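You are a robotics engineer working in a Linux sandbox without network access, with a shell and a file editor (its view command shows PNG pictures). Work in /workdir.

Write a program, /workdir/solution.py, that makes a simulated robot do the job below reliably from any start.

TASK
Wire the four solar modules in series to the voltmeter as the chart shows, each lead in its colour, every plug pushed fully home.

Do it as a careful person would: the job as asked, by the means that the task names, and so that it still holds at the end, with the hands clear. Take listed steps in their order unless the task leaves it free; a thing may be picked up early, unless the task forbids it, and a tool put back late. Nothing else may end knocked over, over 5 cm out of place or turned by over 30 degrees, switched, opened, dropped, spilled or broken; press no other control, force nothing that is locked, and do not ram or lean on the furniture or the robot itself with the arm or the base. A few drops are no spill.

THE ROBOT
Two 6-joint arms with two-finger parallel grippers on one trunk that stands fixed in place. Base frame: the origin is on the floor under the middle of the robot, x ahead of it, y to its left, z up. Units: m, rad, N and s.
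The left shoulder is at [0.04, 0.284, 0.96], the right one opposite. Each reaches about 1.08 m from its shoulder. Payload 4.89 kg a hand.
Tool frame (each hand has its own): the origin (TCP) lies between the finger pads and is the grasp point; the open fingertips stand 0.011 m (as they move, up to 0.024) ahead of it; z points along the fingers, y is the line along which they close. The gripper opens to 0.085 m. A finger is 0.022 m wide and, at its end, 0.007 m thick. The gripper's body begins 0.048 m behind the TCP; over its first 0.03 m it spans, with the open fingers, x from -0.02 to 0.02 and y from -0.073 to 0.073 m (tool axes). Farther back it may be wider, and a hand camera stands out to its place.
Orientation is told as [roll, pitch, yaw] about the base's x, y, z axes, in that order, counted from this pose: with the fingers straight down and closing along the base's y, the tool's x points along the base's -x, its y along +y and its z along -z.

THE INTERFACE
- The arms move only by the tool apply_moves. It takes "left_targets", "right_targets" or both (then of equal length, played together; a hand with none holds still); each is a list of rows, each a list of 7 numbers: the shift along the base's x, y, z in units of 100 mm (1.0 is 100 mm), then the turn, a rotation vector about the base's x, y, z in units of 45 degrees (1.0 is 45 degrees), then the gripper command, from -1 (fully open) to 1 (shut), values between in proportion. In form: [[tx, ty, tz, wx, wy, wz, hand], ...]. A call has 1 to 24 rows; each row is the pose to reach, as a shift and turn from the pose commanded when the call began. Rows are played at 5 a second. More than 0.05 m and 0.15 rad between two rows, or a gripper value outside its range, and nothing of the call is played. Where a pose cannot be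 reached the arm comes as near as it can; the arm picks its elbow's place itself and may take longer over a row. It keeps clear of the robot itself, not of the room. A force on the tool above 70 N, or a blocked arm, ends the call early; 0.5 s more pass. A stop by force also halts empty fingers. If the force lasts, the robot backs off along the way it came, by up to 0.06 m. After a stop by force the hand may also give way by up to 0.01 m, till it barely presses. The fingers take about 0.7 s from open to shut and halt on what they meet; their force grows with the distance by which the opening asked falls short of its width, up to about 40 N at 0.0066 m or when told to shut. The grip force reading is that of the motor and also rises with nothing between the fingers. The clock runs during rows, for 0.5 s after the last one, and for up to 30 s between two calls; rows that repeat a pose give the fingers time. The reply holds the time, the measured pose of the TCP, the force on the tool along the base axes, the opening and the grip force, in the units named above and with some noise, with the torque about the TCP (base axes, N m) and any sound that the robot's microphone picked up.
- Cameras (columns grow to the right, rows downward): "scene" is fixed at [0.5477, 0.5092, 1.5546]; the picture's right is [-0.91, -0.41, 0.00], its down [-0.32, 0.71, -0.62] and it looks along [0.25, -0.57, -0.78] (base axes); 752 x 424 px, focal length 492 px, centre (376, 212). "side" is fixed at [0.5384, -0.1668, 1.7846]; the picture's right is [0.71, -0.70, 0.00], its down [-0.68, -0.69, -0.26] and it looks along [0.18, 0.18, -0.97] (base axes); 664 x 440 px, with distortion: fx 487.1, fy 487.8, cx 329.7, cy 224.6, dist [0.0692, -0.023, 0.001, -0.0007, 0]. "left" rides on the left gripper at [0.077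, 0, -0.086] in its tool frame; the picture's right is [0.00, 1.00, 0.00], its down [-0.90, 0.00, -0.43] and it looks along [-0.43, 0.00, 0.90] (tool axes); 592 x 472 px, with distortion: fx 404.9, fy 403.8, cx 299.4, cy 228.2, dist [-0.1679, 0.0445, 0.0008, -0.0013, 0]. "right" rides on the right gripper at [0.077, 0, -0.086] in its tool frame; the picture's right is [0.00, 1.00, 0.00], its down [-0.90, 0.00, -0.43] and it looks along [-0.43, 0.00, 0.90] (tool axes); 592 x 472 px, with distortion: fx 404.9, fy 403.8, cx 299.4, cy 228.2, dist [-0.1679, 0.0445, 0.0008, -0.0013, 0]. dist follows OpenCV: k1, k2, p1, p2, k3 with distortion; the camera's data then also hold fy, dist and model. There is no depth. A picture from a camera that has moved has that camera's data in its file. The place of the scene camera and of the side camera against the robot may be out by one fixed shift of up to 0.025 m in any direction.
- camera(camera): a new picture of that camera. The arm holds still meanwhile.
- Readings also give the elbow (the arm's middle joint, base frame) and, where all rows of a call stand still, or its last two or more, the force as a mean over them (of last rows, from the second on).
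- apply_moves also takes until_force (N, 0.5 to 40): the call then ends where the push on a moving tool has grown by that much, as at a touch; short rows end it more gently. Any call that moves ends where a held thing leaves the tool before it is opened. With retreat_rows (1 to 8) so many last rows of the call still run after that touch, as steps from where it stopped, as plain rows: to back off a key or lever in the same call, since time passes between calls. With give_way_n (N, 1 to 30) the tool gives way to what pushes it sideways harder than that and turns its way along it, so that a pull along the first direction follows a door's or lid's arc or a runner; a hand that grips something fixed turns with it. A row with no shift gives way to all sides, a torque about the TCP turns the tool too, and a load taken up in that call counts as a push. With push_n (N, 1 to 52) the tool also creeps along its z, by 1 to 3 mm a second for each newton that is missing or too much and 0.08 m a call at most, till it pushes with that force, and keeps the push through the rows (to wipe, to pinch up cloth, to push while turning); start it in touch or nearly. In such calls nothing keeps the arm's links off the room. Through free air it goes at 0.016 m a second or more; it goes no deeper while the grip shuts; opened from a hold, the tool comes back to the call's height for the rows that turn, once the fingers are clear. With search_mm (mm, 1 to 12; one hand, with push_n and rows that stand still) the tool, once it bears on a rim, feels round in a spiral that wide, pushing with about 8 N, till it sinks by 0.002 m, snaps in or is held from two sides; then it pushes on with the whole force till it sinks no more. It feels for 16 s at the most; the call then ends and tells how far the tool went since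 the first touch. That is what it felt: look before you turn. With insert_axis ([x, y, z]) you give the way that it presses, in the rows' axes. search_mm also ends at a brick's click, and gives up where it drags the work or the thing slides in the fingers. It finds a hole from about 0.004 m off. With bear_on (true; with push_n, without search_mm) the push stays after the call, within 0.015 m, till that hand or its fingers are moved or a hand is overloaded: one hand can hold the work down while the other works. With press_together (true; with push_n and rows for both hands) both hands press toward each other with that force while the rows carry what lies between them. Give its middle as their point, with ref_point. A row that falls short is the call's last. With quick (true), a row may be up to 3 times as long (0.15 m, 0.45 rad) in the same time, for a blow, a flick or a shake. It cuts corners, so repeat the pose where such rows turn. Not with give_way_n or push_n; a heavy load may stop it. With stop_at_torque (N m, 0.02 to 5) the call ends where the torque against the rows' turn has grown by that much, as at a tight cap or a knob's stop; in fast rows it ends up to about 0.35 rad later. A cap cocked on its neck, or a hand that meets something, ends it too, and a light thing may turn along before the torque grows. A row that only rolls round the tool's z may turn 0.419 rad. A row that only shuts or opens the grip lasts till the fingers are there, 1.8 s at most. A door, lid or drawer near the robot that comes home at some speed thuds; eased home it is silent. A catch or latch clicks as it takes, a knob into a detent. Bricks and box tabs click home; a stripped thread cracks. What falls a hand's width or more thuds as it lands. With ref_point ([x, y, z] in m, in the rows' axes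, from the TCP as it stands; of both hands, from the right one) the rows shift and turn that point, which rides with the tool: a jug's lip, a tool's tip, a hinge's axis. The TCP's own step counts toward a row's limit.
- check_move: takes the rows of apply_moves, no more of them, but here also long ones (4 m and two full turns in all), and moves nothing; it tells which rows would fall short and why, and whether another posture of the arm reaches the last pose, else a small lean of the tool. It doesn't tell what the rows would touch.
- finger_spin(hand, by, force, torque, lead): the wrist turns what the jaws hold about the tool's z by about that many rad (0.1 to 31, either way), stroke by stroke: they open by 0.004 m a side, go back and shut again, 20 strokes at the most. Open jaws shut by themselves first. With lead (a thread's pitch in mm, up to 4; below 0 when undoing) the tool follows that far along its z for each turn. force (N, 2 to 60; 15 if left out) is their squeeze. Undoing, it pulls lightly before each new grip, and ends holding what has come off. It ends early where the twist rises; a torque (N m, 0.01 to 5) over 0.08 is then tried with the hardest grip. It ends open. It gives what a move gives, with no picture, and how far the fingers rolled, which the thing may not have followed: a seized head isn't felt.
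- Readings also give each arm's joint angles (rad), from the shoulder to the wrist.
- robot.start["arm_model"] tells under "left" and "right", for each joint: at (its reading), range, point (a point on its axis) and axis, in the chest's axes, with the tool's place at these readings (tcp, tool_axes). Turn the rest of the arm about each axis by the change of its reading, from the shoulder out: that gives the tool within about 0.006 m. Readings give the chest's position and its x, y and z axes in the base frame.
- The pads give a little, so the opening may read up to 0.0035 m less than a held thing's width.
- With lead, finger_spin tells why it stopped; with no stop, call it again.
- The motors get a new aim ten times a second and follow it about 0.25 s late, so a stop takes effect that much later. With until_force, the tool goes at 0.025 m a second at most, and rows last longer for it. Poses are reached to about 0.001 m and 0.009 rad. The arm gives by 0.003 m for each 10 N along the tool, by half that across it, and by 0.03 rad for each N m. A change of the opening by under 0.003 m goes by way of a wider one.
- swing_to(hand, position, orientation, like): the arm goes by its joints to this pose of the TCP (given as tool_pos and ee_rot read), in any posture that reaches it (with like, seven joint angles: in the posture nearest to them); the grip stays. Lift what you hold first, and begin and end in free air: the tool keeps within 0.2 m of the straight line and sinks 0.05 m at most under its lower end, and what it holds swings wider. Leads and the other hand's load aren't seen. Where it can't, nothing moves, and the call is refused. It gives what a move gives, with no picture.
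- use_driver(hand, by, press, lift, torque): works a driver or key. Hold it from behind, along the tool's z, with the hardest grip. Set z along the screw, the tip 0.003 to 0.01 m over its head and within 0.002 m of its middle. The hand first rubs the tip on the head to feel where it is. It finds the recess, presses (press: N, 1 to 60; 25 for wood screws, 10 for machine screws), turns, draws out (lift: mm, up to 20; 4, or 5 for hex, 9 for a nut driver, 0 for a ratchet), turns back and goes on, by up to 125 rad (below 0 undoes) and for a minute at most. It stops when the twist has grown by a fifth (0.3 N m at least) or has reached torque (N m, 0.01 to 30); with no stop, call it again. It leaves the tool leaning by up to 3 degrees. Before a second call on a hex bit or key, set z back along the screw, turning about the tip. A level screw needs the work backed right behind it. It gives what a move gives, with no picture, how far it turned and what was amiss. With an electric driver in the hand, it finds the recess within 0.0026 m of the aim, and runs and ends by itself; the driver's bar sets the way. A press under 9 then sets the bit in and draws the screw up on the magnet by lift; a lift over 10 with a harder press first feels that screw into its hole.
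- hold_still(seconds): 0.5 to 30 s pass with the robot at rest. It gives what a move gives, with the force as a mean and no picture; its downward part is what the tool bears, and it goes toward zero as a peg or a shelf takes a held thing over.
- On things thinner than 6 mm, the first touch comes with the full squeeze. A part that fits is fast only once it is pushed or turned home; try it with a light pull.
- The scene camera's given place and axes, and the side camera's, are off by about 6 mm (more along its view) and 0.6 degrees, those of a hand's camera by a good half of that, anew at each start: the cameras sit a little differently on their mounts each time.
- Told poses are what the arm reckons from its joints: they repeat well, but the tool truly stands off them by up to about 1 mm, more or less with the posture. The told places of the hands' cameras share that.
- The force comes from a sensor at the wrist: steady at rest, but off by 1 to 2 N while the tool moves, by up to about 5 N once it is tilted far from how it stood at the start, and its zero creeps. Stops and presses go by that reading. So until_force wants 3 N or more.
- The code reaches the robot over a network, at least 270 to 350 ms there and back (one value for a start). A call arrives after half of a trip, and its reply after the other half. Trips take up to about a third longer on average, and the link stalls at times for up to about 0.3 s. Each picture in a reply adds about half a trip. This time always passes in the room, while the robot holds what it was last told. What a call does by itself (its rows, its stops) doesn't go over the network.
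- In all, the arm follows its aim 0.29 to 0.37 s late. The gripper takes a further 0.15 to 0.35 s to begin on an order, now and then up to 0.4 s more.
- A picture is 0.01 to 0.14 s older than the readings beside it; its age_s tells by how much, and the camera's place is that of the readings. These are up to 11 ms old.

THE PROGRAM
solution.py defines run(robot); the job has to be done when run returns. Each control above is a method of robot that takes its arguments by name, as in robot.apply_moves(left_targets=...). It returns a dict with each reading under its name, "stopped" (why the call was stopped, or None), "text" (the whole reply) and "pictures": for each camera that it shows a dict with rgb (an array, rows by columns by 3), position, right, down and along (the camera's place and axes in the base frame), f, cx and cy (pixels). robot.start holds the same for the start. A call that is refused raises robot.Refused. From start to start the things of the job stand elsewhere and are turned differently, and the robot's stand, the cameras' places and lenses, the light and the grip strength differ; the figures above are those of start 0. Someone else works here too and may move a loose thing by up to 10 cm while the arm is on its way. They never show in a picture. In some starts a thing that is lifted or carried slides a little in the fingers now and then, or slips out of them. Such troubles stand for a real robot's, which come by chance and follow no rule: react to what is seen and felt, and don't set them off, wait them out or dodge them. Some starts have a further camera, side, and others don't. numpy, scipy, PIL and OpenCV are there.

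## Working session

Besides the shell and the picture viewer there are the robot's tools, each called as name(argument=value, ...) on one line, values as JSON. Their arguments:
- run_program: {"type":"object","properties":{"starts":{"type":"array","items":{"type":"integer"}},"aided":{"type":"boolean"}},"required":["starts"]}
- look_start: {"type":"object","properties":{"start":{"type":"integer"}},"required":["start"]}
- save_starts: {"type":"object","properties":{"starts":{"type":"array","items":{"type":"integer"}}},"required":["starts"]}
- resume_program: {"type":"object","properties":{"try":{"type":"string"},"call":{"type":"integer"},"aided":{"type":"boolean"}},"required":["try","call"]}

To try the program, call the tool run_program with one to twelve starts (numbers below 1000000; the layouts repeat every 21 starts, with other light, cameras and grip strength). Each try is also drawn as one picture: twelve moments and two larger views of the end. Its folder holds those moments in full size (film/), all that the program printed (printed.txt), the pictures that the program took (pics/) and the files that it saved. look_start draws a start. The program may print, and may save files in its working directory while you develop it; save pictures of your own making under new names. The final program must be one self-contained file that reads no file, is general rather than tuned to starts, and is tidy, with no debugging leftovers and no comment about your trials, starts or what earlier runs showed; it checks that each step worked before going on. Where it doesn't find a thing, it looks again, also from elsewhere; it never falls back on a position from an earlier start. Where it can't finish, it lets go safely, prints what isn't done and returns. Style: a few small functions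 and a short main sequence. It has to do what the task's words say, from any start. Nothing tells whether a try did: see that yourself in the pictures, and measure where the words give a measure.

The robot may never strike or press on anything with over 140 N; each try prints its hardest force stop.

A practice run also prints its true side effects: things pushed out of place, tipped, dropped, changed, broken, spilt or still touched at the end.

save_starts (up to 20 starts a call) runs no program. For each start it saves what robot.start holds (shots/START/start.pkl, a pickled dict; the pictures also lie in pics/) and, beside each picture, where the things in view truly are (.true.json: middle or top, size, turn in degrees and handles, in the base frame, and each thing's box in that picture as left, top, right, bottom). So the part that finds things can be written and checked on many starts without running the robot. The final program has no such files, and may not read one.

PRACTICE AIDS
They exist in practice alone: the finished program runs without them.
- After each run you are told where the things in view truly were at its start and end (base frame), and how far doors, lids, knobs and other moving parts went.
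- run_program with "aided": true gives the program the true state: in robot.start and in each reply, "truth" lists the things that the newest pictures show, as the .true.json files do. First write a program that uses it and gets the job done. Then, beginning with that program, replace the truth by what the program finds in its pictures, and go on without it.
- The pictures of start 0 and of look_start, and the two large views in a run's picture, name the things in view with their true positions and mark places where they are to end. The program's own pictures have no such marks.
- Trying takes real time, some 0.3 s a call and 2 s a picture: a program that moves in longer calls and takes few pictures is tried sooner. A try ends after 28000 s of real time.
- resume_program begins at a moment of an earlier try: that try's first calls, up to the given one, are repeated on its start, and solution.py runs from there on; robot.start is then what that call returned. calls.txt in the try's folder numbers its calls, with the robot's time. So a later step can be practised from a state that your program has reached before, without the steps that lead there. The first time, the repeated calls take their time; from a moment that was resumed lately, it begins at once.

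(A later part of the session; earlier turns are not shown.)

```bash
cd /workdir && ls . dev tmp runs | head -120 && cat dev/p1_base.py
```

```text
.:
dev
pics
runs
shots
solution.py
start0
tmp

dev:
core.py
core_old.py
e1.py
e2.py
e3.py
e4.py
geo.py
lib0.py
off.py
p1_base.py
p3_see.py
rec.py

runs:
003_start0
004_start0
005_start1
005_start4
006_start12
006_start14
006_start15
006_start16
006_start18
006_start2
006_start3
006_start5
006_start6
006_start8

tmp:
_m.py
a.py
cal0.pkl
crop.py
m.png
m0.png
m18.png
m9.png
mont.py
mont2.py
mt.py
t_plugs.py
z.png
"""Wires four solar modules in series to the voltmeter.

Places are given in the rail's frame: its origin is on the table below the middle of the
sockets, x points into the sockets, y to the left and z up.
"""
import itertools
from dataclasses import dataclass, replace
from functools import cached_property

import cv2
import numpy as np
from scipy import ndimage
from scipy.optimize import least_squares
from scipy.spatial.distance import cdist
from scipy.spatial.transform import Rotation

MM = 0.001
IN, LEFT, UP = np.eye(3)

# The sockets from left to right, and the chart.
NAMES = ["1+", "1-", "2+", "2-", "V+", "V-", "3+", "3-", "4+", "4-"]
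SOCKETS = {name: np.array([0, 284 - 127 * (k // 2) - 60 * (k % 2), 42]) * MM for k, name in enumerate(NAMES)}
CHART = {("1-", "2+"): "yellow", ("3-", "4+"): "yellow", ("2-", "3+"): "yellow",
         ("1+", "V+"): "red", ("V-", "4-"): "black"}
COLOURS = sorted(set(CHART.values()))

# A plug, along its axis from the middle of its body.
TAIL, FRONT, TIP, HALF_WIDTH = -25 * MM, 15 * MM, 33 * MM, 6.5 * MM
WIRE_LENGTH = 0.37

WIDE, NARROW = 0.085, 0.026


def unit(vectors):
    return vectors / np.linalg.norm(vectors, axis=-1, keepdims=True)


def turn(yaw=0.0, pitch=0.0, roll=0.0):
    """Axes turned by so many degrees; a positive pitch raises x."""
    return Rotation.from_euler("xyz", [roll, -pitch, yaw], degrees=True).as_matrix()


def tool_axes(yaw=0.0, tilt=0.0, roll=0.0):
    """The tool's axes with the fingers down, leaning forward by tilt."""
    return turn(yaw, tilt, roll) @ np.diag([-1.0, 1.0, -1.0])


def grid(*axes):
    return np.stack(np.meshgrid(*axes, indexing="ij"), -1).reshape(-1, len(axes))


def disc(radius):
    return cv2.getStructuringElement(cv2.MORPH_ELLIPSE, (2 * radius + 1, 2 * radius + 1))


def sample(image, pixels):
    return ndimage.map_coordinates(image, [pixels[..., 1], pixels[..., 0]], order=1, mode="nearest")


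class Hand:
    """An arm with its own measure of the rail's frame (x, y, z, yaw) and of how its camera sits."""

    def __init__(self, robot, name, side):
        self.robot, self.name, self.side = robot, name, side
        self.frame, self.mount, self.gap = np.zeros(4), np.zeros(6), WIDE
        self.read(robot.start)

    def read(self, reply):
        self.reply, self.to_base = reply, turn(np.degrees(self.frame[3]))
        angles = Rotation.from_euler("xyz", reply[self.name + "_ee_rot"])
        self.place = (reply[self.name + "_tool_pos"] - self.frame[:3]) @ self.to_base
        self.axes = self.to_base.T @ angles.as_matrix() @ tool_axes()
        self.force, self.opening = reply[self.name + "_ft_force"] @ self.to_base, reply[self.name + "_opening"]

    def row(self, shift=np.zeros(3), rotation=np.zeros(3)):
        return np.r_[self.to_base @ shift * 10, self.to_base @ rotation * 4 / np.pi, 1 - 2 * self.gap / WIDE].tolist()

    def rows(self, poses, step=0.04, least=1):
        rows, place, axes = [], self.place, self.axes
        for next_place, next_axes in poses:
            shift, rotation = next_place - place, Rotation.from_matrix(next_axes @ axes.T).as_rotvec()
            count = int(np.ceil(max(least, np.linalg.norm(shift) / step, np.linalg.norm(rotation) / 0.13)))
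            for part in np.arange(1, count + 1) / count:
                turned = Rotation.from_rotvec(part * rotation) * Rotation.from_matrix(axes @ self.axes.T)
                rows.append(self.row(place + part * shift - self.place, turned.as_rotvec()))
            place, axes = next_place, next_axes
        return rows

    def play(self, rows, **options):
        """Plays the rows; False if something stopped the arm."""
        self.read(self.robot.apply_moves(**{self.name + "_targets": rows}, **options))
        return not self.reply["stopped"]

    def move(self, *poses, step=0.04, **options):
        """Goes through the poses (place, axes) and settles; False if something stopped the arm."""
        rows = self.rows(poses, step)
        if len(rows) <= 22:
            return self.play(rows + rows[-1:] * 2, **options)
        if len(poses) == 1:
            halfway = Rotation.from_matrix([self.axes, poses[0][1]]).mean().as_matrix()
            poses = ((self.place + poses[0][0]) / 2, halfway), poses[0]
        return all(self.move(pose, step=step, **options) for pose in poses)

    def grip(self, gap):
        self.gap = gap
        self.play([self.row()])

    def look(self):
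        return View(self, self.robot.camera(camera=self.name)["pictures"][self.name])


class View:
    """A picture from a hand's camera."""

    def __init__(self, hand, picture):
        self.picture = picture
        self.rgb = np.float32(picture["rgb"] / np.median(picture["rgb"][:290], axis=(0, 1)))
        self.size = np.array(self.rgb.shape[1::-1])
        self.focal = np.array([picture["f"], picture.get("fy", picture["f"])])
        self.centre, self.dist = np.array([picture["cx"], picture["cy"]]), np.array(picture.get("dist", np.zeros(5)))
        self.told = Rotation.from_matrix(np.transpose([picture[k] for k in ("right", "down", "along")])).as_matrix()
        self.locate(hand.frame, hand.mount)
        pads = grid([-11 * MM, 12 * MM], [-hand.opening / 2, hand.opening / 2], [24 * MM - 1.8 * hand.opening ** 2])
        pads = self.project(hand.place + pads @ hand.axes.T)
        self.fingers_from, self.between = pads[:, 1].min() - 5, pads[:2, 0] + [5, -5]

    def locate(self, frame, mount):
        to_base = turn(np.degrees(frame[3]))
        self.place = (self.picture["position"] + self.told @ mount[:3] - frame[:3]) @ to_base
        self.axes = to_base.T @ self.told @ Rotation.from_rotvec(mount[3:]).as_matrix()
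        return self

    def project(self, points):
        local = (points - self.place) @ self.axes
        depth = np.maximum(local[..., 2], 0.01)
        x, y = local[..., 0] / depth, local[..., 1] / depth
        (k1, k2, p1, p2, k3), r = self.dist, x * x + y * y
        gain = 1 + r * (k1 + r * (k2 + r * k3)) + 2 * (p1 * y + p2 * x)
        return np.stack([x * gain + p2 * r, y * gain + p1 * r], -1) * self.focal + self.centre

    def ray(self, pixel):
        flat = cv2.undistortPoints(((pixel - self.centre) / self.focal).reshape(1, 1, 2), np.eye(3), self.dist)
        return unit(self.axes @ np.append(flat, 1))

    def tint(self, colour):
        """Where the picture has that colour, at twice its size."""
        r, g, b = cv2.split(cv2.resize(cv2.GaussianBlur(self.rgb, (0, 0), 0.5), None, fx=2, fy=2))
        if colour == "black":
            table = cv2.medianBlur(cv2.convertScaleAbs(g[::8, ::8], alpha=100), 31)
            shade = np.maximum(r, b) / np.clip(cv2.resize(table, g.shape[::-1]) / 100, 0.8, 1.2)
            line = b < 0.72 * cv2.morphologyEx(b, cv2.MORPH_CLOSE, disc(8))
            return ((shade < 0.5) | (line & (shade < 0.68))) & (r - b < 0.3 * r + 0.03)
        low, high = {"red": (-0.3, 0.24), "orange": (0.3, 0.56), "yellow": (0.6, 1.1)}[colour]
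        return (r - b > 0.38 * r + 0.04) & (g - b > low * (r - b)) & (g - b < high * (r - b))

    @cached_property
    def depths(self):
        """For each lead colour, the distance to its outline in pixels, bridged where another lead lies across."""
        masks = {colour: cv2.morphologyEx(np.uint8(self.tint(colour)), cv2.MORPH_OPEN, disc(1)) for colour in COLOURS}
        depths = {}
        for colour, mask in masks.items():
            mask = mask | cv2.morphologyEx(mask, cv2.MORPH_CLOSE, disc(14)) & cv2.dilate(sum(masks.values()) - mask, disc(3))
            inner, outer = (cv2.distanceTransform(part, cv2.DIST_L2, 0) for part in (mask, 1 - mask))
            depths[colour] = (inner - outer - mask + 0.5) / 2
        return depths

    def inside(self, colour, points):
        """How far the points lie inside that colour's outline (m, negative outside), and which are in sight."""
        pixels, offsets = self.project(points), points - self.place
        depth = np.maximum(offsets @ self.axes[:, 2], 0.01)
        u, v = pixels[..., 0], pixels[..., 1]
        seen = ((pixels > 2) & (pixels < self.size - 3)).all(-1)
        seen &= (v < self.fingers_from) | ((u > self.between[0]) & (u < self.between[1]))
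        return sample(self.depths[colour], 2 * pixels + 0.5) * depth / self.focal[0], seen


def look_with_both(hands, poses):
    """Takes both hands to their poses together and gives a picture from each."""
    count = max(len(hand.rows([pose])) for hand, pose in zip(hands, poses))
    rows = {hand.name + "_targets": hand.rows([pose], least=count) for hand, pose in zip(hands, poses)}
    reply = hands[0].robot.apply_moves(**{key: (way + way[-1:] * 2)[:24] for key, way in rows.items()})
    for hand in hands:
        hand.read(reply)
    return [hand.look() for hand in hands]
```

```bash
cd /workdir && cat dev/p3_see.py && cat dev/off.py && cat dev/rec.py
```

```text
@dataclass(eq=False)
class Plug:
    colour: str
    place: np.ndarray
    axes: np.ndarray
    socket: str = None

    def along(self, distances):
        return self.place + np.multiply.outer(distances, self.axes[:, 0])

    @property
    def yaw(self):
        return np.degrees(np.arctan2(self.axes[1, 0], self.axes[0, 0]))

    @property
    def pitch(self):
        return np.degrees(np.arcsin(self.axes[2, 0]))


def solid(views, colour, points):
    """How deep the points lie inside the colour in all the views that show them."""
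    depths, seen = zip(*(view.inside(colour, points) for view in views))
    return np.where(np.any(seen, 0), np.where(seen, depths, 1).min(0), -1)


def plug_misfit(views, colour, places, axes):
    """How unlike a plug the colour is at each place (rows) in each attitude (columns)."""
    inner = np.array([[x, 0, 6] for x in (-9, -4.5, 0, 4.5, 9)] + [[-19, 0, 3.5], [-23, 0, 2.7], [-28, 0, 1.5], [-33, 0, 0]]
                     + [[x, y, 2.5] for x in (-12.5, -4, 4, 12.5) for y in (-4, 4)]) * MM
    outer = np.array([[x, y, 0] for x in (-21, -12, -4, 4, 12) for y in (-11, 11)]
                     + [[x, y, 0] for x in (21, 27) for y in (-5, 0, 5)] + [[-22, -6, 0], [-22, 6, 0]]) * MM
    model = np.vstack([inner * [1, 1, 0], outer])
    depth = solid(views, colour, places[:, None, None] + model @ np.transpose(axes, (0, 2, 1)))
    missing = np.clip(inner[:, 2] - depth[..., :len(inner)], 0, 5 * MM)
    extra = np.clip(depth[..., len(inner):] + 2 * MM, 0, 4 * MM)
    return (2 * missing.mean(-1) + extra.mean(-1)) / MM


def outline(view, plug):
    """Points of the plug (in its own axes) and how far inside its outline in the view each lies."""
    corners = grid([-12.8, 12.8], [-4.3, 4.3], [-4.3, 4.3]) * MM
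    ring = corners[cv2.convexHull(np.float32(view.project(plug.place + corners @ plug.axes.T)), returnPoints=False)[:, 0]]
    rim = np.vstack([np.linspace(a, b, 1 + int(np.linalg.norm(b - a) / (4 * MM)), endpoint=False)
                     for a, b in zip(ring, np.roll(ring, 1, 0))])
    rim = rim[(rim[:, 0] > -12.7 * MM) | (np.abs(rim[:, 1]) > 4.2 * MM)]
    return np.vstack([rim, np.outer([-20, -22, -24], IN) * MM]), np.r_[np.full(len(rim), 2.2), 3.3, 3.0, 2.6] * MM


def fit_plug(views, plug, doubt=(10, 10, 5, 10, 15, 20)):
    """Fits the plug's outline to the views; doubt is how far it may be off, in mm and degrees in its own axes."""
    doubt = np.r_[np.multiply(doubt[:3], MM), np.radians(doubt[3:])]

    def moved(x):
        return replace(plug, place=plug.place + plug.axes @ x[:3], axes=plug.axes @ Rotation.from_rotvec(x[3:]).as_matrix())

    def misfit(x, outlines, softness):
        guess, errors = moved(x), [x / doubt]
        for view, (points, wanted) in zip(views, outlines):
            pixel = np.linalg.norm(view.place - plug.place) / view.focal[0]
            error = (view.inside(plug.colour, guess.place + points @ guess.axes.T)[0] - wanted) / (0.3 * MM + pixel / 2)
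            errors.append(error / np.hypot(1, error / softness))
        return np.concatenate(errors)

    views, x = [view for view in views if view.inside(plug.colour, plug.along([TAIL, FRONT]))[1].all()], np.zeros(6)
    for softness in (4, 1.5):
        x = least_squares(misfit, x, args=([outline(view, moved(x)) for view in views], softness), x_scale=doubt, max_nfev=20).x
    return moved(x)


def find_plugs(views, colour, count):
    """The count likeliest loose plugs of that colour, or fewer if the views show no more."""
    places = grid(np.arange(-0.42, -0.015, 4 * MM), np.arange(-0.6, 0.6, 4 * MM), np.arange(7, 50, 9) * MM)
    places = places[(places[:, 0] < -0.04) | (places[:, 2] < 0.02)]
    depth = solid(views, colour, places)
    places = places[np.argsort(-depth)[:min(600, 1 + np.sum(depth > 3.5 * MM))]]
    attitudes = np.array([turn(yaw) for yaw in range(0, 360, 10)])
    misfit = plug_misfit(views, colour, places, attitudes) + 10 * places[:, 2:]
    found = []
    while len(found) < count + 4 and misfit.min() < 4:
        k, a = np.unravel_index(misfit.argmin(), misfit.shape)
        fits = [fit_plug(views, Plug(colour, places[k], attitudes[a] @ turn(yaw))) for yaw in (0, 180)]
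        scores = [plug_misfit(views, colour, plug.place[None], plug.axes[None]).item() for plug in fits]
        found.append((min(scores), fits[np.argmin(scores)]))
        found[-1][1].scores = scores #DEV
        misfit[cdist(places, np.vstack([places[k], found[-1][1].along([-FRONT, 0, FRONT])])).min(1) < 11 * MM] = np.inf
    plugs = []
    for score, plug in sorted(found, key=lambda entry: entry[0]):
        apart = all(np.linalg.norm((plug.place - other.place)[:2]) > 11 * MM for other in plugs)
        if score < 2.5 and apart and plug.along([TAIL, TIP])[:, 0].max() < 4 * MM:
            plugs.append(plug)
    find_plugs.rest = plugs[count:] #DEV
    return plugs[:count]


import os,sys,glob,pickle,re,cv2,numpy as np,types,ast,time
np.set_printoptions(precision=2,suppress=True,linewidth=170)
def module(*parts):
    m=types.ModuleType('m'); sys.modules['m']=m
    parts=parts or sorted(glob.glob('/workdir/dev/p[0-9]_*.py'))
    src=''.join(open(p).read() for p in parts); open('/workdir/tmp/_m.py','w').write(src)
    exec(compile(src,'/workdir/tmp/_m.py','exec'),m.__dict__); m.note=lambda *a:None; m.tag=lambda *a:None; return m
def load(run,M):
    log=pickle.load(open(run+'/log.pkl','rb'))
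    lines=list(open(run+('/notes.txt' if os.path.exists(run+'/notes.txt') else '/printed.txt')))
    vec=lambda l:np.array(ast.literal_eval(re.search(r'\[.*\]',l).group(0)))/1000
    old=[l for l in lines if l.startswith('rail')]
    if old:
        x=vec(old[-1]); f=x[:4]-[0,0,0.042,0]; cal={'left':np.r_[f,x[4:10]],'right':np.r_[f,x[10:]]}
    else: cal={n:vec([l for l in lines if l.startswith('cal '+n)][-1]) for n in('left','right')}
    start=pickle.load(open('/workdir/shots/0/start.pkl','rb'))
    def hand(c,state=None):
        h=M.Hand(types.SimpleNamespace(start=start),c,1 if c=='left' else -1); h.frame,h.mount=cal[c][:4],cal[c][4:]; h.read(state or start); return h
    def view(e):
        pic=dict(e['pic']); pic['rgb']=cv2.imdecode(pic['rgb'],1); h=hand(e['cam'],e['state']); v=M.View(h,pic); v.hand=h; return v
    y=round((cal['left'][1]+0.03)/0.05)*0.05-0.03
    view.hand=hand
    return log,np.array([0.8968,y,0.74]),view
def truth(es,origin):
    leads={}
    for e in es:
        key=None
        for t in e['truth']:
            if t['name'].endswith('lead'): key=(t['name'].split()[0],tuple(t['centre'])); key=next((k for k in leads if k[0]==key[0] and np.linalg.norm(np.subtract(k[1],key[1]))<0.004),key); leads.setdefault(key,[])
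            elif t['name'].endswith('plug') and key and t['name'].startswith(key[0]):
                if all(np.linalg.norm(np.subtract(t['centre'],q['centre']))>0.005 for v in leads.values() for q in v): leads[key].append(t)
    out=[]
    for i,(k,v) in enumerate(leads.items()):
        for t in v:
            yaw=(t['yaw']+90+180)%360-180; p=np.radians(t['tilt']-90); a=np.radians(yaw); d=np.array([np.cos(a)*np.cos(p),np.sin(a)*np.cos(p),np.sin(p)])
            c=np.array(t['centre']); c[2]=np.mean(t['foot_top_z']+[c[2]]); c=c-0.004*d-origin
            out.append(dict(colour=k[0],lead=i,place=c,yaw=yaw,pitch=t['tilt']-90,seated=bool(c[0]>-0.035 and c[2]>0.035)))
    return out
def surveys(log):
    out=[];cur=[]
    for e in log+[{'tag':''}]:
        if e['tag']=='survey':
            cur.append(e)
            if len(cur)==4: out.append(cur); cur=[]
        else: cur=[]
    return out
def top(vs,res=0.0015,z=0.005):
    xs=np.arange(0.03,-0.35,-res); ys=np.arange(0.48,-0.48,-res); P=np.stack(np.meshgrid(xs,ys,[z],indexing='ij'),-1)[:,:,0]
    out=np.zeros(P.shape,np.uint8); best=np.full(P.shape[:2],1e9)
    for v in vs:
        uv=v.project(P).astype(np.float32); im=cv2.remap(getattr(v,'canvas',v.picture['rgb']),uv[...,0],uv[...,1],cv2.INTER_LINEAR)
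        c=np.abs(uv[...,0]-300)+1000*((uv[...,1]<0)|((uv[...,1]>290)&(np.abs(uv[...,0]-300)>120)))
        out[c<best]=im[c<best]; best=np.minimum(best,c)
    return out[...,::-1].copy(), lambda p:(int(round((0.48-p[1])/res)),int(round((0.03-p[0])/res)))
def tile(ims,cols,name='/workdir/tmp/m.png',sc=1):
    ims=list(ims)
    while len(ims)%cols: ims.append(np.zeros_like(ims[0]))
    im=np.vstack([np.hstack(ims[i:i+cols]) for i in range(0,len(ims),cols)])
    cv2.imwrite(name,cv2.resize(im,None,fx=sc,fy=sc,interpolation=cv2.INTER_AREA) if sc!=1 else im)

import pickle, time, builtins
def print(*a):
    with open('notes.txt','a') as f: builtins.print(*a,file=f)
class Recorder:
    def __init__(s, robot):
        s.r=robot; s.start=robot.start; s.log=[]; s.last={k:v for k,v in robot.start.items() if k not in('pictures','text','arm_model')}; s.tag=''; s.n=0
    def camera(s, camera):
        rep=s.r.camera(camera=camera); s.n+=1
        pic=dict(rep['pictures'][camera]); pic['rgb']=cv2.imencode('.png',pic['rgb'])[1]
        s.log.append(dict(tag=s.tag,cam=camera,pic=pic,truth=rep.get('truth'),state=s.last,call=s.n)); return rep
    def __getattr__(s,name):
        def f(**kw):
            rep=getattr(s.r,name)(**kw); s.n+=1
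            if 't' in rep: s.last={k:v for k,v in rep.items() if k not in('pictures','text','truth')}
            extra=[l for l in rep['text'].split('\n') if not l.startswith(('right_','chest','left_','left joints','right joints','t:','head pan'))]
            if extra: print('   [call %d t=%s]'%(s.n,rep.get('t')),extra)
            return rep
        return f
    def dump(s): pickle.dump(s.log,open('log.pkl','wb'))
```

```bash
cd /workdir && cat dev/core.py && cat dev/e3.py
```

```text
import cv2
import numpy as np
from scipy import ndimage
from scipy.optimize import least_squares
from scipy.spatial.transform import Rotation

MM = 0.001
UP = np.array([0.0, 0.0, 1.0])
SIDES = {"left": 1, "right": -1}
SOCKET_HEIGHT, DISC_RADIUS = 42.5 * MM, 8.5 * MM
SOCKET_Y = np.array([box * 0.127 + pole * 0.03 for box in (2, 1, 0, -1, -2) for pole in (1, -1)])


def unit(v):
    return v / np.linalg.norm(v, axis=-1, keepdims=True)


def turn(yaw=0.0, pitch=0.0, roll=0.0):
    """Axes turned by these degrees; a positive pitch raises x."""
    return Rotation.from_euler("xyz", [roll, -pitch, yaw], degrees=True).as_matrix()


def tool_axes(yaw=0.0, tilt=0.0, roll=0.0):
    return turn(yaw, tilt, roll) @ np.diag([-1.0, 1.0, -1.0])


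def grid(*axes):
    return np.stack(np.meshgrid(*axes, indexing="ij"), -1)


def sample(image, pixels):
    return ndimage.map_coordinates(image, [pixels[..., 1], pixels[..., 0]], order=1, mode="nearest")


class View:
    def __init__(self, hand, picture):
        self.hand, self.picture, self.rgb = hand, picture, picture["rgb"].astype(np.float32)
        self.focal = np.array([picture["f"], picture.get("fy", picture["f"])])
        self.centre = np.array([picture["cx"], picture["cy"]])
        self.dist = np.array(picture.get("dist", np.zeros(5)), float)
        self.told = Rotation.from_matrix(np.array([picture[k] for k in ("right", "down", "along")]).T).as_matrix()
        self.remount(hand.mount)

    def remount(self, mount):
        self.place = self.picture["position"] + self.told @ mount[:3]
        self.axes = self.told @ Rotation.from_rotvec(mount[3:]).as_matrix()
        return self

    def project(self, points):
        local = (points - self.place) @ self.axes
        depth = np.maximum(local[..., 2], 0.01)
        x, y = local[..., 0] / depth, local[..., 1] / depth
        (k1, k2, p1, p2, k3), r = self.dist, x * x + y * y
        gain = 1 + r * (k1 + r * (k2 + r * k3)) + 2 * (p1 * y + p2 * x)
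        return np.stack([x * gain + p2 * r, y * gain + p1 * r], -1) * self.focal + self.centre

    def ray(self, pixel):
        flat = cv2.undistortPoints(((pixel - self.centre) / self.focal).reshape(1, 1, 2), np.eye(3), self.dist)
        return unit(self.axes @ np.append(flat, 1))


class Hand:
    def __init__(self, robot, name):
        self.robot, self.name, self.side = robot, name, SIDES[name]
        self.mount, self.gap = np.zeros(6), robot.start[name + "_opening"]
        self.read(robot.start)

    def read(self, reply):
        self.place = np.array(reply[self.name + "_tool_pos"])
        self.axes = Rotation.from_euler("xyz", reply[self.name + "_ee_rot"]).as_matrix() @ tool_axes()
        self.force, self.opening = np.array(reply[self.name + "_ft_force"]), reply[self.name + "_opening"]

    def row(self, shift=np.zeros(3), rotation=np.zeros(3)):
        return [*(shift * 10).tolist(), *(rotation * 4 / np.pi).tolist(), max(-1.0, 1 - 2 * self.gap / 0.085)]

    def rows(self, poses, step=0.04, least=1):
        rows, place, axes = [], self.place, self.axes
        for next_place, next_axes in poses:
            shift, rotation = next_place - place, Rotation.from_matrix(next_axes @ axes.T).as_rotvec()
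            count = int(np.ceil(max(least, np.linalg.norm(shift) / step, np.linalg.norm(rotation) / 0.13)))
            for part in np.arange(1, count + 1) / count:
                turned = Rotation.from_rotvec(part * rotation) * Rotation.from_matrix(axes @ self.axes.T)
                rows.append(self.row(place + part * shift - self.place, turned.as_rotvec()))
            place, axes = next_place, next_axes
        return rows

    def play(self, rows, **options):
        reply = self.robot.apply_moves(**{self.name + "_targets": rows}, **options)
        self.read(reply)
        return reply

    def move(self, *poses, step=0.04, **options):
        """Go through the poses and settle; False if something stopped the arm."""
        rows = self.rows(poses, step)
        if len(rows) <= 22:
            return not self.play(rows + rows[-1:] * 2, **options)["stopped"]
        if len(poses) == 1:
            half = Rotation.from_matrix([self.axes, poses[0][1]]).mean().as_matrix()
            poses = (((self.place + poses[0][0]) / 2, half), poses[0])
        return all(self.move(pose, step=step, **options) for pose in poses)

    def grip(self, gap):
        self.gap = gap
        self.play([self.row()])

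    def look(self):
        return View(self, self.robot.camera(camera=self.name)["pictures"][self.name])


def look_with_both(hands, poses):
    count = max(len(hand.rows([pose])) for hand, pose in zip(hands, poses))
    rows = {hand.name + "_targets": hand.rows([pose], least=count) for hand, pose in zip(hands, poses)}
    reply = hands[0].robot.apply_moves(**{key: (way + way[-1:] * 2)[:24] for key, way in rows.items()})
    for hand in hands:
        hand.read(reply)
    return [hand.look() for hand in hands]


class Rail:
    def __init__(self, middle, yaw):
        self.middle, self.yaw, self.axes = np.array(middle), yaw, turn(yaw)
        self.origin = self.middle - SOCKET_HEIGHT * UP
        self.sockets = self.middle + SOCKET_Y[:, None] * self.axes[:, 1]

    def point(self, x, y, z):
        return self.origin + self.axes @ [x, y, z]


def find_meter(views):
    normal, moment = np.zeros((3, 3)), np.zeros(3)
    for view in views:
        r, g, b = np.moveaxis(cv2.blur(view.rgb, (3, 3)) / np.median(view.rgb[:300], axis=(0, 1)), -1, 0)
        orange = ndimage.binary_opening((g > 0.42 * r) & (g < 0.68 * r) & (b < 0.7 * g) & (r > 0.5), iterations=3)
        labels, count = ndimage.label(orange)
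        if count:
            ray = view.ray(np.argwhere(labels == np.bincount(labels[orange]).argmax()).mean(0)[::-1])
            across = np.eye(3) - np.outer(ray, ray)
            normal, moment = normal + across, moment + across @ view.place
    return np.linalg.solve(normal, moment) if np.linalg.eigvalsh(normal)[0] > 0.01 else None


def find_disc(view, guess, axes, reach):
    """The pixel of the centre of the socket's disc within reach of the guess, or None."""
    face, green = axes[:, 1:].T, view.rgb[..., 1]
    pixel = view.project(guess)
    if (pixel < 15).any() or (pixel > np.array(green.shape[::-1]) - 15).any():
        return None
    span = np.arange(-reach - 13 * MM, reach + 13 * MM, MM / 2)
    points = guess + grid(span, span) @ face
    outside = np.hypot(*np.mgrid[-26:27, -26:27]) * MM / 2 > DISC_RADIUS
    match = cv2.matchTemplate(np.log(sample(green, view.project(points)) + 10), np.float32(outside), cv2.TM_CCOEFF_NORMED)
    _, score, _, (column, row) = cv2.minMaxLoc(match)
    centre = points[row + 26, column + 26]
    angle, radii = np.arange(48) * np.pi / 24, np.arange(6.05, 11, 0.1) * MM
    waves = np.c_[np.cos(angle), np.sin(angle), np.cos(2 * angle), np.sin(2 * angle), np.ones(48)]
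    for _ in range(2):
        spokes = sample(green, view.project(centre + (waves[:, :2] @ face)[:, None] * radii[:, None]))
        dark, light = spokes[:, :8].mean(1), spokes[:, -8:].mean(1)
        rim = (6 + 5 * (light - spokes.mean(1)) / np.maximum(light - dark, 1)) * MM
        shape = np.linalg.lstsq(waves, rim, rcond=None)[0]
        centre = centre + shape[:2] @ face
    return view.project(centre) if score > 0.75 and np.std(rim - waves @ shape) < 0.25 * MM else None


def fit_rail(hands, views, rail, reach):
    seen = [(view, k, find_disc(view.remount(view.hand.mount), socket, rail.axes, reach))
            for view in views for k, socket in enumerate(rail.sockets)]
    seen = [entry for entry in seen if entry[2] is not None]

    def misfit(x):
        sockets = Rail(x[:3], np.degrees(x[3])).sockets
        for view in views:
            view.remount(x[4:].reshape(2, 6)[hands.index(view.hand)])
        return np.concatenate([view.project(sockets[k]) - pixel for view, k, pixel in seen] + [x[4:] * 50])

    start = np.r_[rail.middle, np.radians(rail.yaw), hands[0].mount, hands[1].mount]
    fit = least_squares(misfit, start, x_scale=MM, loss="soft_l1", f_scale=0.5)
    hands[0].mount, hands[1].mount = fit.x[4:].reshape(2, 6)
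    print("rail", len(seen), (fit.x * 1000).round(1).tolist(), np.std(fit.fun[:-12]).round(2))
    return Rail(fit.x[:3], np.degrees(fit.x[3]))


def find_rail(hands):
    views = look_with_both(hands, [(np.array([0.62, 0.16 * hand.side, 1.02]), tool_axes(0, 25)) for hand in hands])
    rail = Rail(find_meter(views), 0.0)
    print("meter", rail.middle)
    rail = fit_rail(hands, views, rail, 25 * MM)
    for x, y, z, yaw, tilt, roll in [(-0.13, 0.15, 0.17, 0, 20, 0), (-0.08, 0.2, 0.09, -30, 20, 0), (-0.08, 0.15, 0.1, 0, 50, 0),
                                     (-0.07, 0.15, 0.1, 30, 25, -25), (-0.05, 0.2, 0.12, 0, 0, 0)]:
        views += look_with_both(hands, [(rail.point(x, y * hand.side, z), rail.axes @ tool_axes(yaw * hand.side, tilt, roll * hand.side))
                                        for hand in hands])
        rail = fit_rail(hands, views, rail, 15 * MM)
    return rail

import itertools
TILT=20
def survey(hands, rail):
    views=[]
    for h in hands: h.gap=0.085
    for x,y,z,tilt in [(-0.25,0.12,0.36,0),(-0.17,0.32,0.35,-10)]:
        views+=look_with_both(hands,[(rail.point(x,y*h.side,z),rail.axes@tool_axes(0,tilt)) for h in hands])
    return views
def true_leads(robot):
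    leads={}
    for e in robot.log[-4:]:
        key=None
        for t in e['truth']:
            if t['name'].endswith('lead'): key=(t['name'].split()[0],tuple(t['centre'])); key=next((k for k in leads if k[0]==key[0] and np.linalg.norm(np.subtract(k[1],key[1]))<0.004),key); leads.setdefault(key,[])
            elif t['name'].endswith('plug') and key and t['name'].startswith(key[0]):
                if all(np.linalg.norm(np.subtract(t['centre'],q['centre']))>0.005 for v in leads.values() for q in v): leads[key].append(t)
    return [(k[0],v) for k,v in leads.items()]
def stretch(h,p,R): return np.linalg.norm((p-0.242*R[:,2])[:2]-[0.06,0.42*h.side])
def grasp_pose(t,rail,clear):
    yaw=(t['yaw']+180)%180-90; d=turn(yaw)[:,0]; R=tool_axes(yaw,TILT)
    body=np.array(t['centre'])-0.004*d; body[2]=max(body[2],0.7465)
    tip=body+0.001*d; tip[2]=body[2]-0.0065+clear+0.011*np.sin(np.radians(TILT))
    return tip-0.0237*R[:,2],R,body,d
def near(robot,p): 
    ts=[t for t in robot.log[-1]['truth'] if 'plug' in t['name']]
    return min(ts,key=lambda t:np.linalg.norm(np.array(t['centre'])-p)) if ts else None
def brief(t): return t and (t['name'],t['centre'],t['yaw'],t['tilt'])
def do(robot,h,rail,t,k):
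    tcp,R,body,d=grasp_pose(t,rail,0.0042); h.gap=0.028
    top=tool_axes((t['yaw']+180)%180-90,0)
    h.move((tcp+0.07*UP,R)); robot.tag='hover'; h.look()
    t2=near(robot,t['centre'])
    if t2 is None or np.linalg.norm(np.subtract(t2['centre'],t['centre']))>0.003: print('MOVED',brief(t),brief(t2)); return
    h.move((tcp+0.02*UP,R)); robot.tag='low'; h.look()
    t2=near(robot,t['centre'])
    if t2 is None or np.linalg.norm(np.subtract(t2['centre'],t['centre']))>0.003: print('MOVED low',brief(t),brief(t2)); h.move((tcp+0.1*UP,R)); return
    h.move((tcp,R),step=0.004,until_force=6)
    h.grip(0); print(' grip',h.opening,h.force)
    if not 0.011<h.opening<0.015:
        robot.tag='badgrip'; h.look(); h.grip(0.028); h.move((tcp+0.1*UP,R)); return
    off=h.axes.T@(body+0.033*d-h.place); off[1]=0
    R2=rail.axes@tool_axes(0,TILT); X=rail.axes[:,0]; goal=rail.sockets[k]-R2@off
    over=goal-0.04*X+0.02*UP
    h.move((np.r_[tcp[:2],over[2]],R),step=0.015); robot.tag='lift'; h.look()
    h.move((over,R2),(goal-0.022*X,R2),step=0.015); robot.tag='held'; h.look(); print(' held',h.opening,h.force,brief(near(robot,h.place)),(h.place+h.axes@off-0.029*X).round(4))
    if h.opening>0.011:
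        h.move((goal-0.004*X,R2),step=0.01); robot.tag='aim'; h.look()
        ok=h.move((goal+0.007*X,R2),step=0.0015,until_force=7); print(' enter',ok,((h.place-goal)*1000).round(1),h.force)
        if (h.place-goal)@X>0.004:
            n=0.0215-(h.place-goal)@X
            rep=h.play([h.row(X*s) for s in list(np.linspace(0,n,9)[1:])+[n]*2],until_force=32); print(' push',((h.place-goal)*1000).round(1),h.force)
        else:
            rep=h.play([h.row()],push_n=25,search_mm=4,insert_axis=X.tolist(),ref_point=(h.axes@off).tolist()); print(' search',((h.place-goal)*1000).round(1),h.force,rep[h.name+'_ee_rot'])
        h.play([h.row(h.force*0.00015)]*2); print(' relax',h.force)
    h.grip(0.028); robot.tag='released'; h.look(); print(' end',brief(near(robot,rail.sockets[k])),(rail.sockets[k]-0.011*X).round(4))
    h.move((h.place-0.06*h.axes[:,2],h.axes))
def run(robot):
    robot=Recorder(robot); t0=time.time()
    try:
        hands=[Hand(robot,n) for n in SIDES]; robot.tag='cal'
        rail=find_rail(hands)
        pairs={'red':[(0,4)],'black':[(9,5)],'yellow':[(1,2),(8,7),(3,6)]}; rank={1:0,2:0,8:0,7:0,3:1,6:1,0:2,4:2.2,9:2,5:2.2}
        tried=[]
        for step in range(14):
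            robot.tag='survey'; survey(hands,rail); leads=true_leads(robot)
            seat=lambda t:next((k for k in range(10) if np.linalg.norm(rail.sockets[k]-[0.011,0,0]-t['centre'])<0.006),None)
            taken={seat(t) for c,v in leads for t in v}; opts=[]
            for c,v in leads:
                if len(v)!=2: print('odd lead',c,len(v)); continue
                for t,m in (v,v[::-1]):
                    if seat(t) is not None: continue
                    for a,b in [p[::s] for p in pairs[c] for s in (1,-1)]:
                        if a in taken or (seat(m)!=b if seat(m) is not None else b in taken): continue
                        for h in hands:
                            tcp,R,_,_=grasp_pose(t,rail,0.004); R2=tool_axes(0,TILT)
                            s=max(stretch(h,tcp,R),stretch(h,rail.sockets[a]-[0.02,0,0],R2))
                            cost=rank[a]-(seat(m) is not None)*1.5+5*(abs(t['centre'][1]-rail.sockets[a][1])**1.5+abs(m['centre'][1]-rail.sockets[b][1])**1.5)+0.1*s+(s>0.905)*20+3*sum(np.linalg.norm(np.subtract(q,t['centre']))<0.02 for q in tried)
                            opts.append((cost,s,h,t,a))
            if not opts: break
            cost,s,h,t,a=min(opts,key=lambda o:o[0]); print(step,h.name,brief(t),'->',a,round(cost,2),round(s,3),'call',robot.n,round(time.time()-t0))
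            if s>0.915: break
            tried.append(t['centre']); do(robot,h,rail,t,a)
    finally: robot.dump()
    print('DONE',sorted(k for k in taken if k is not None))
```

```bash
cd /workdir && cat tmp/t_plugs.py tmp/crop.py tmp/mt.py; export OMP_NUM_THREADS=1 OPENBLAS_NUM_THREADS=1; time python tmp/t_plugs.py 'runs/006_start1[2568]' 2>&1 | tail -50
```

```text
import sys; sys.path.insert(0,'dev')
from off import *
from multiprocessing import Pool
M=module(); cv2.setNumThreads(1)
def one(d):
    log,org,view=load(d,M); E=[]; msgs=[]
    for i,es in enumerate(surveys(log)):
        vs=[view(e) for e in es]; T=truth(es,org); t0=time.process_time()
        for c in('red','yellow','black'):
            tt=[t for t in T if t['colour']==c and not t['seated']]
            if not tt: continue
            ps=M.find_plugs(vs,c,len(tt))
            for p in M.find_plugs.rest: msgs.append((d,i,c,'rest',(p.place*1000).round(),np.round(p.scores,2)))
            for t in tt:
                p=min(ps,key=lambda p:np.linalg.norm(p.place-t['place']),default=None)
                if p is None or np.linalg.norm(p.place-t['place'])>0.006 or abs((p.yaw-t['yaw']+180)%360-180)>10: msgs.append((d,i,c,'MISS',(t['place']*1000).round(),t['yaw'],t['pitch'],p and ((p.place*1000).round(),round(p.yaw),np.round(p.scores,2)))); continue
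                E.append([c=='black',*(p.place-t['place'])*1000,p.yaw-t['yaw'],p.pitch-t['pitch'],min(p.scores),abs(p.scores[0]-p.scores[1]),time.process_time()-t0])
    return E,msgs
if __name__=='__main__':
    R=Pool(2).map(one,sorted(sum([glob.glob(a) for a in sys.argv[1:]],[])),1)
    for r in R:
        for m in r[1]: print(*m)
    E=np.array(sum([r[0] for r in R],[]))
    for b in(0,1): print((E[:,0]==b).sum()); print(np.percentile(E[E[:,0]==b,1:],[0,2,16,50,84,98,100],axis=0))
import sys; sys.path.insert(0,'dev')
from off import *
M=module(); ims=[]
for a in sys.argv[1:]:
    d,i,c,x,y=a.split(','); log,org,view=load('runs/'+d,M); p=np.array([float(x),float(y),6.5])/1000
    for e in surveys(log)[int(i)]:
        v=view(e); uv=v.project(p); print(a,uv.round(),v.inside(c,p[None]),v.between,v.fingers_from)
        im=cv2.resize(v.picture['rgb'][...,::-1],None,fx=4,fy=4,interpolation=cv2.INTER_CUBIC); m=cv2.resize(np.uint8(v.depths[c]>0),None,fx=2,fy=2,interpolation=0)
        cv2.drawContours(im,cv2.findContours(m,cv2.RETR_LIST,1)[0],-1,(255,0,0),1)
        ims.append(cv2.getRectSubPix(im,(240,300),tuple(map(float,uv*4+1.5))))
tile(ims,8)
import sys,glob,cv2,numpy as np,os
# usage: mt.py cols scale files...
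cols=int(sys.argv[1]); sc=float(sys.argv[2]); fs=sys.argv[3:]
ims=[]
for f in fs:
    im=cv2.imread(f); h,w=im.shape[:2]; k=min(592/w,472/h); im=cv2.resize(im,None,fx=k,fy=k,interpolation=cv2.INTER_AREA)
    o=np.zeros((472,592,3),np.uint8); o[:im.shape[0],:im.shape[1]]=im
    o=cv2.resize(o,None,fx=sc,fy=sc,interpolation=cv2.INTER_AREA if sc<1 else cv2.INTER_CUBIC)
    cv2.putText(o,os.path.basename(f)[:-4],(5,18),0,.6,(255,0,0),2); ims.append(o)
while len(ims)%cols: ims.append(np.zeros_like(ims[0]))
cv2.imwrite('/workdir/tmp/m.png',np.vstack([np.hstack(ims[i:i+cols]) for i in range(0,len(ims),cols)]))
runs/006_start12 0 red rest [-48. 345.  42.] [1.57 1.72]
runs/006_start12 3 black MISS [ -69. -265.    6.] -17.0 0 None
runs/006_start15 3 red MISS [-80. 245.   6.] 8.0 0 None
runs/006_start15 4 red MISS [-80. 245.   6.] 8.0 0 None
runs/006_start16 0 red MISS [-172.  170.    6.] 11.0 0 (array([-187.,  249.,    7.]), 11, array([0.3 , 3.03]))
runs/006_start18 4 red MISS [-64. 183.   6.] -15.0 0 None
129
[[-1.18 -1.29 -2.41 -2.28 -7.62  0.02  0.65  0.91]
 [-1.04 -0.98 -1.03 -1.68 -5.14  0.04  1.33  0.93]
 [-0.69 -0.39 -0.3  -0.81 -2.53  0.1   1.91  1.32]
 [-0.22  0.41  0.35  0.03 -0.8   0.22  2.62  1.56]
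 [ 0.19  0.77  0.8   1.    0.57  0.41  2.77  2.02]
 [ 0.59  1.15  1.32  1.92  1.44  0.7   2.85  2.41]
 [ 1.19  1.5   1.79  3.19  2.49  1.26  2.89  2.41]]
26
[[ -0.3   -0.74  -4.22  -2.95 -16.38   0.29   0.84   1.45]
 [ -0.26  -0.64  -3.91  -2.84 -14.56   0.3    0.9    1.45]
 [ -0.09  -0.15  -2.85  -1.22  -7.54   0.44   1.1    1.63]
 [  0.87   0.31  -2.53  -0.31  -4.03   0.73   1.87   1.74]
 [  1.48   1.05  -1.4    0.47  -2.32   1.45   2.38   2.24]
 [  2.58   1.2    0.01   0.8   -0.95   2.15   3.24   2.69]
 [  3.12   1.32   0.55   0.82  -0.89   2.34   3.86   2.69]]
real	0m20.234s
user	0m37.966s
sys	0m1.126s
```

```bash
cd /workdir && export OMP_NUM_THREADS=1 OPENBLAS_NUM_THREADS=1; python tmp/crop.py 006_start12,3,black,-69,-265 006_start15,3,red,-80,245 006_start16,0,red,-172,170 006_start18,4,red,-64,183 005_start4,1,black,-105,-262 005_start1,4,red,-173,224 >/dev/null
```

```text
(no output)
```

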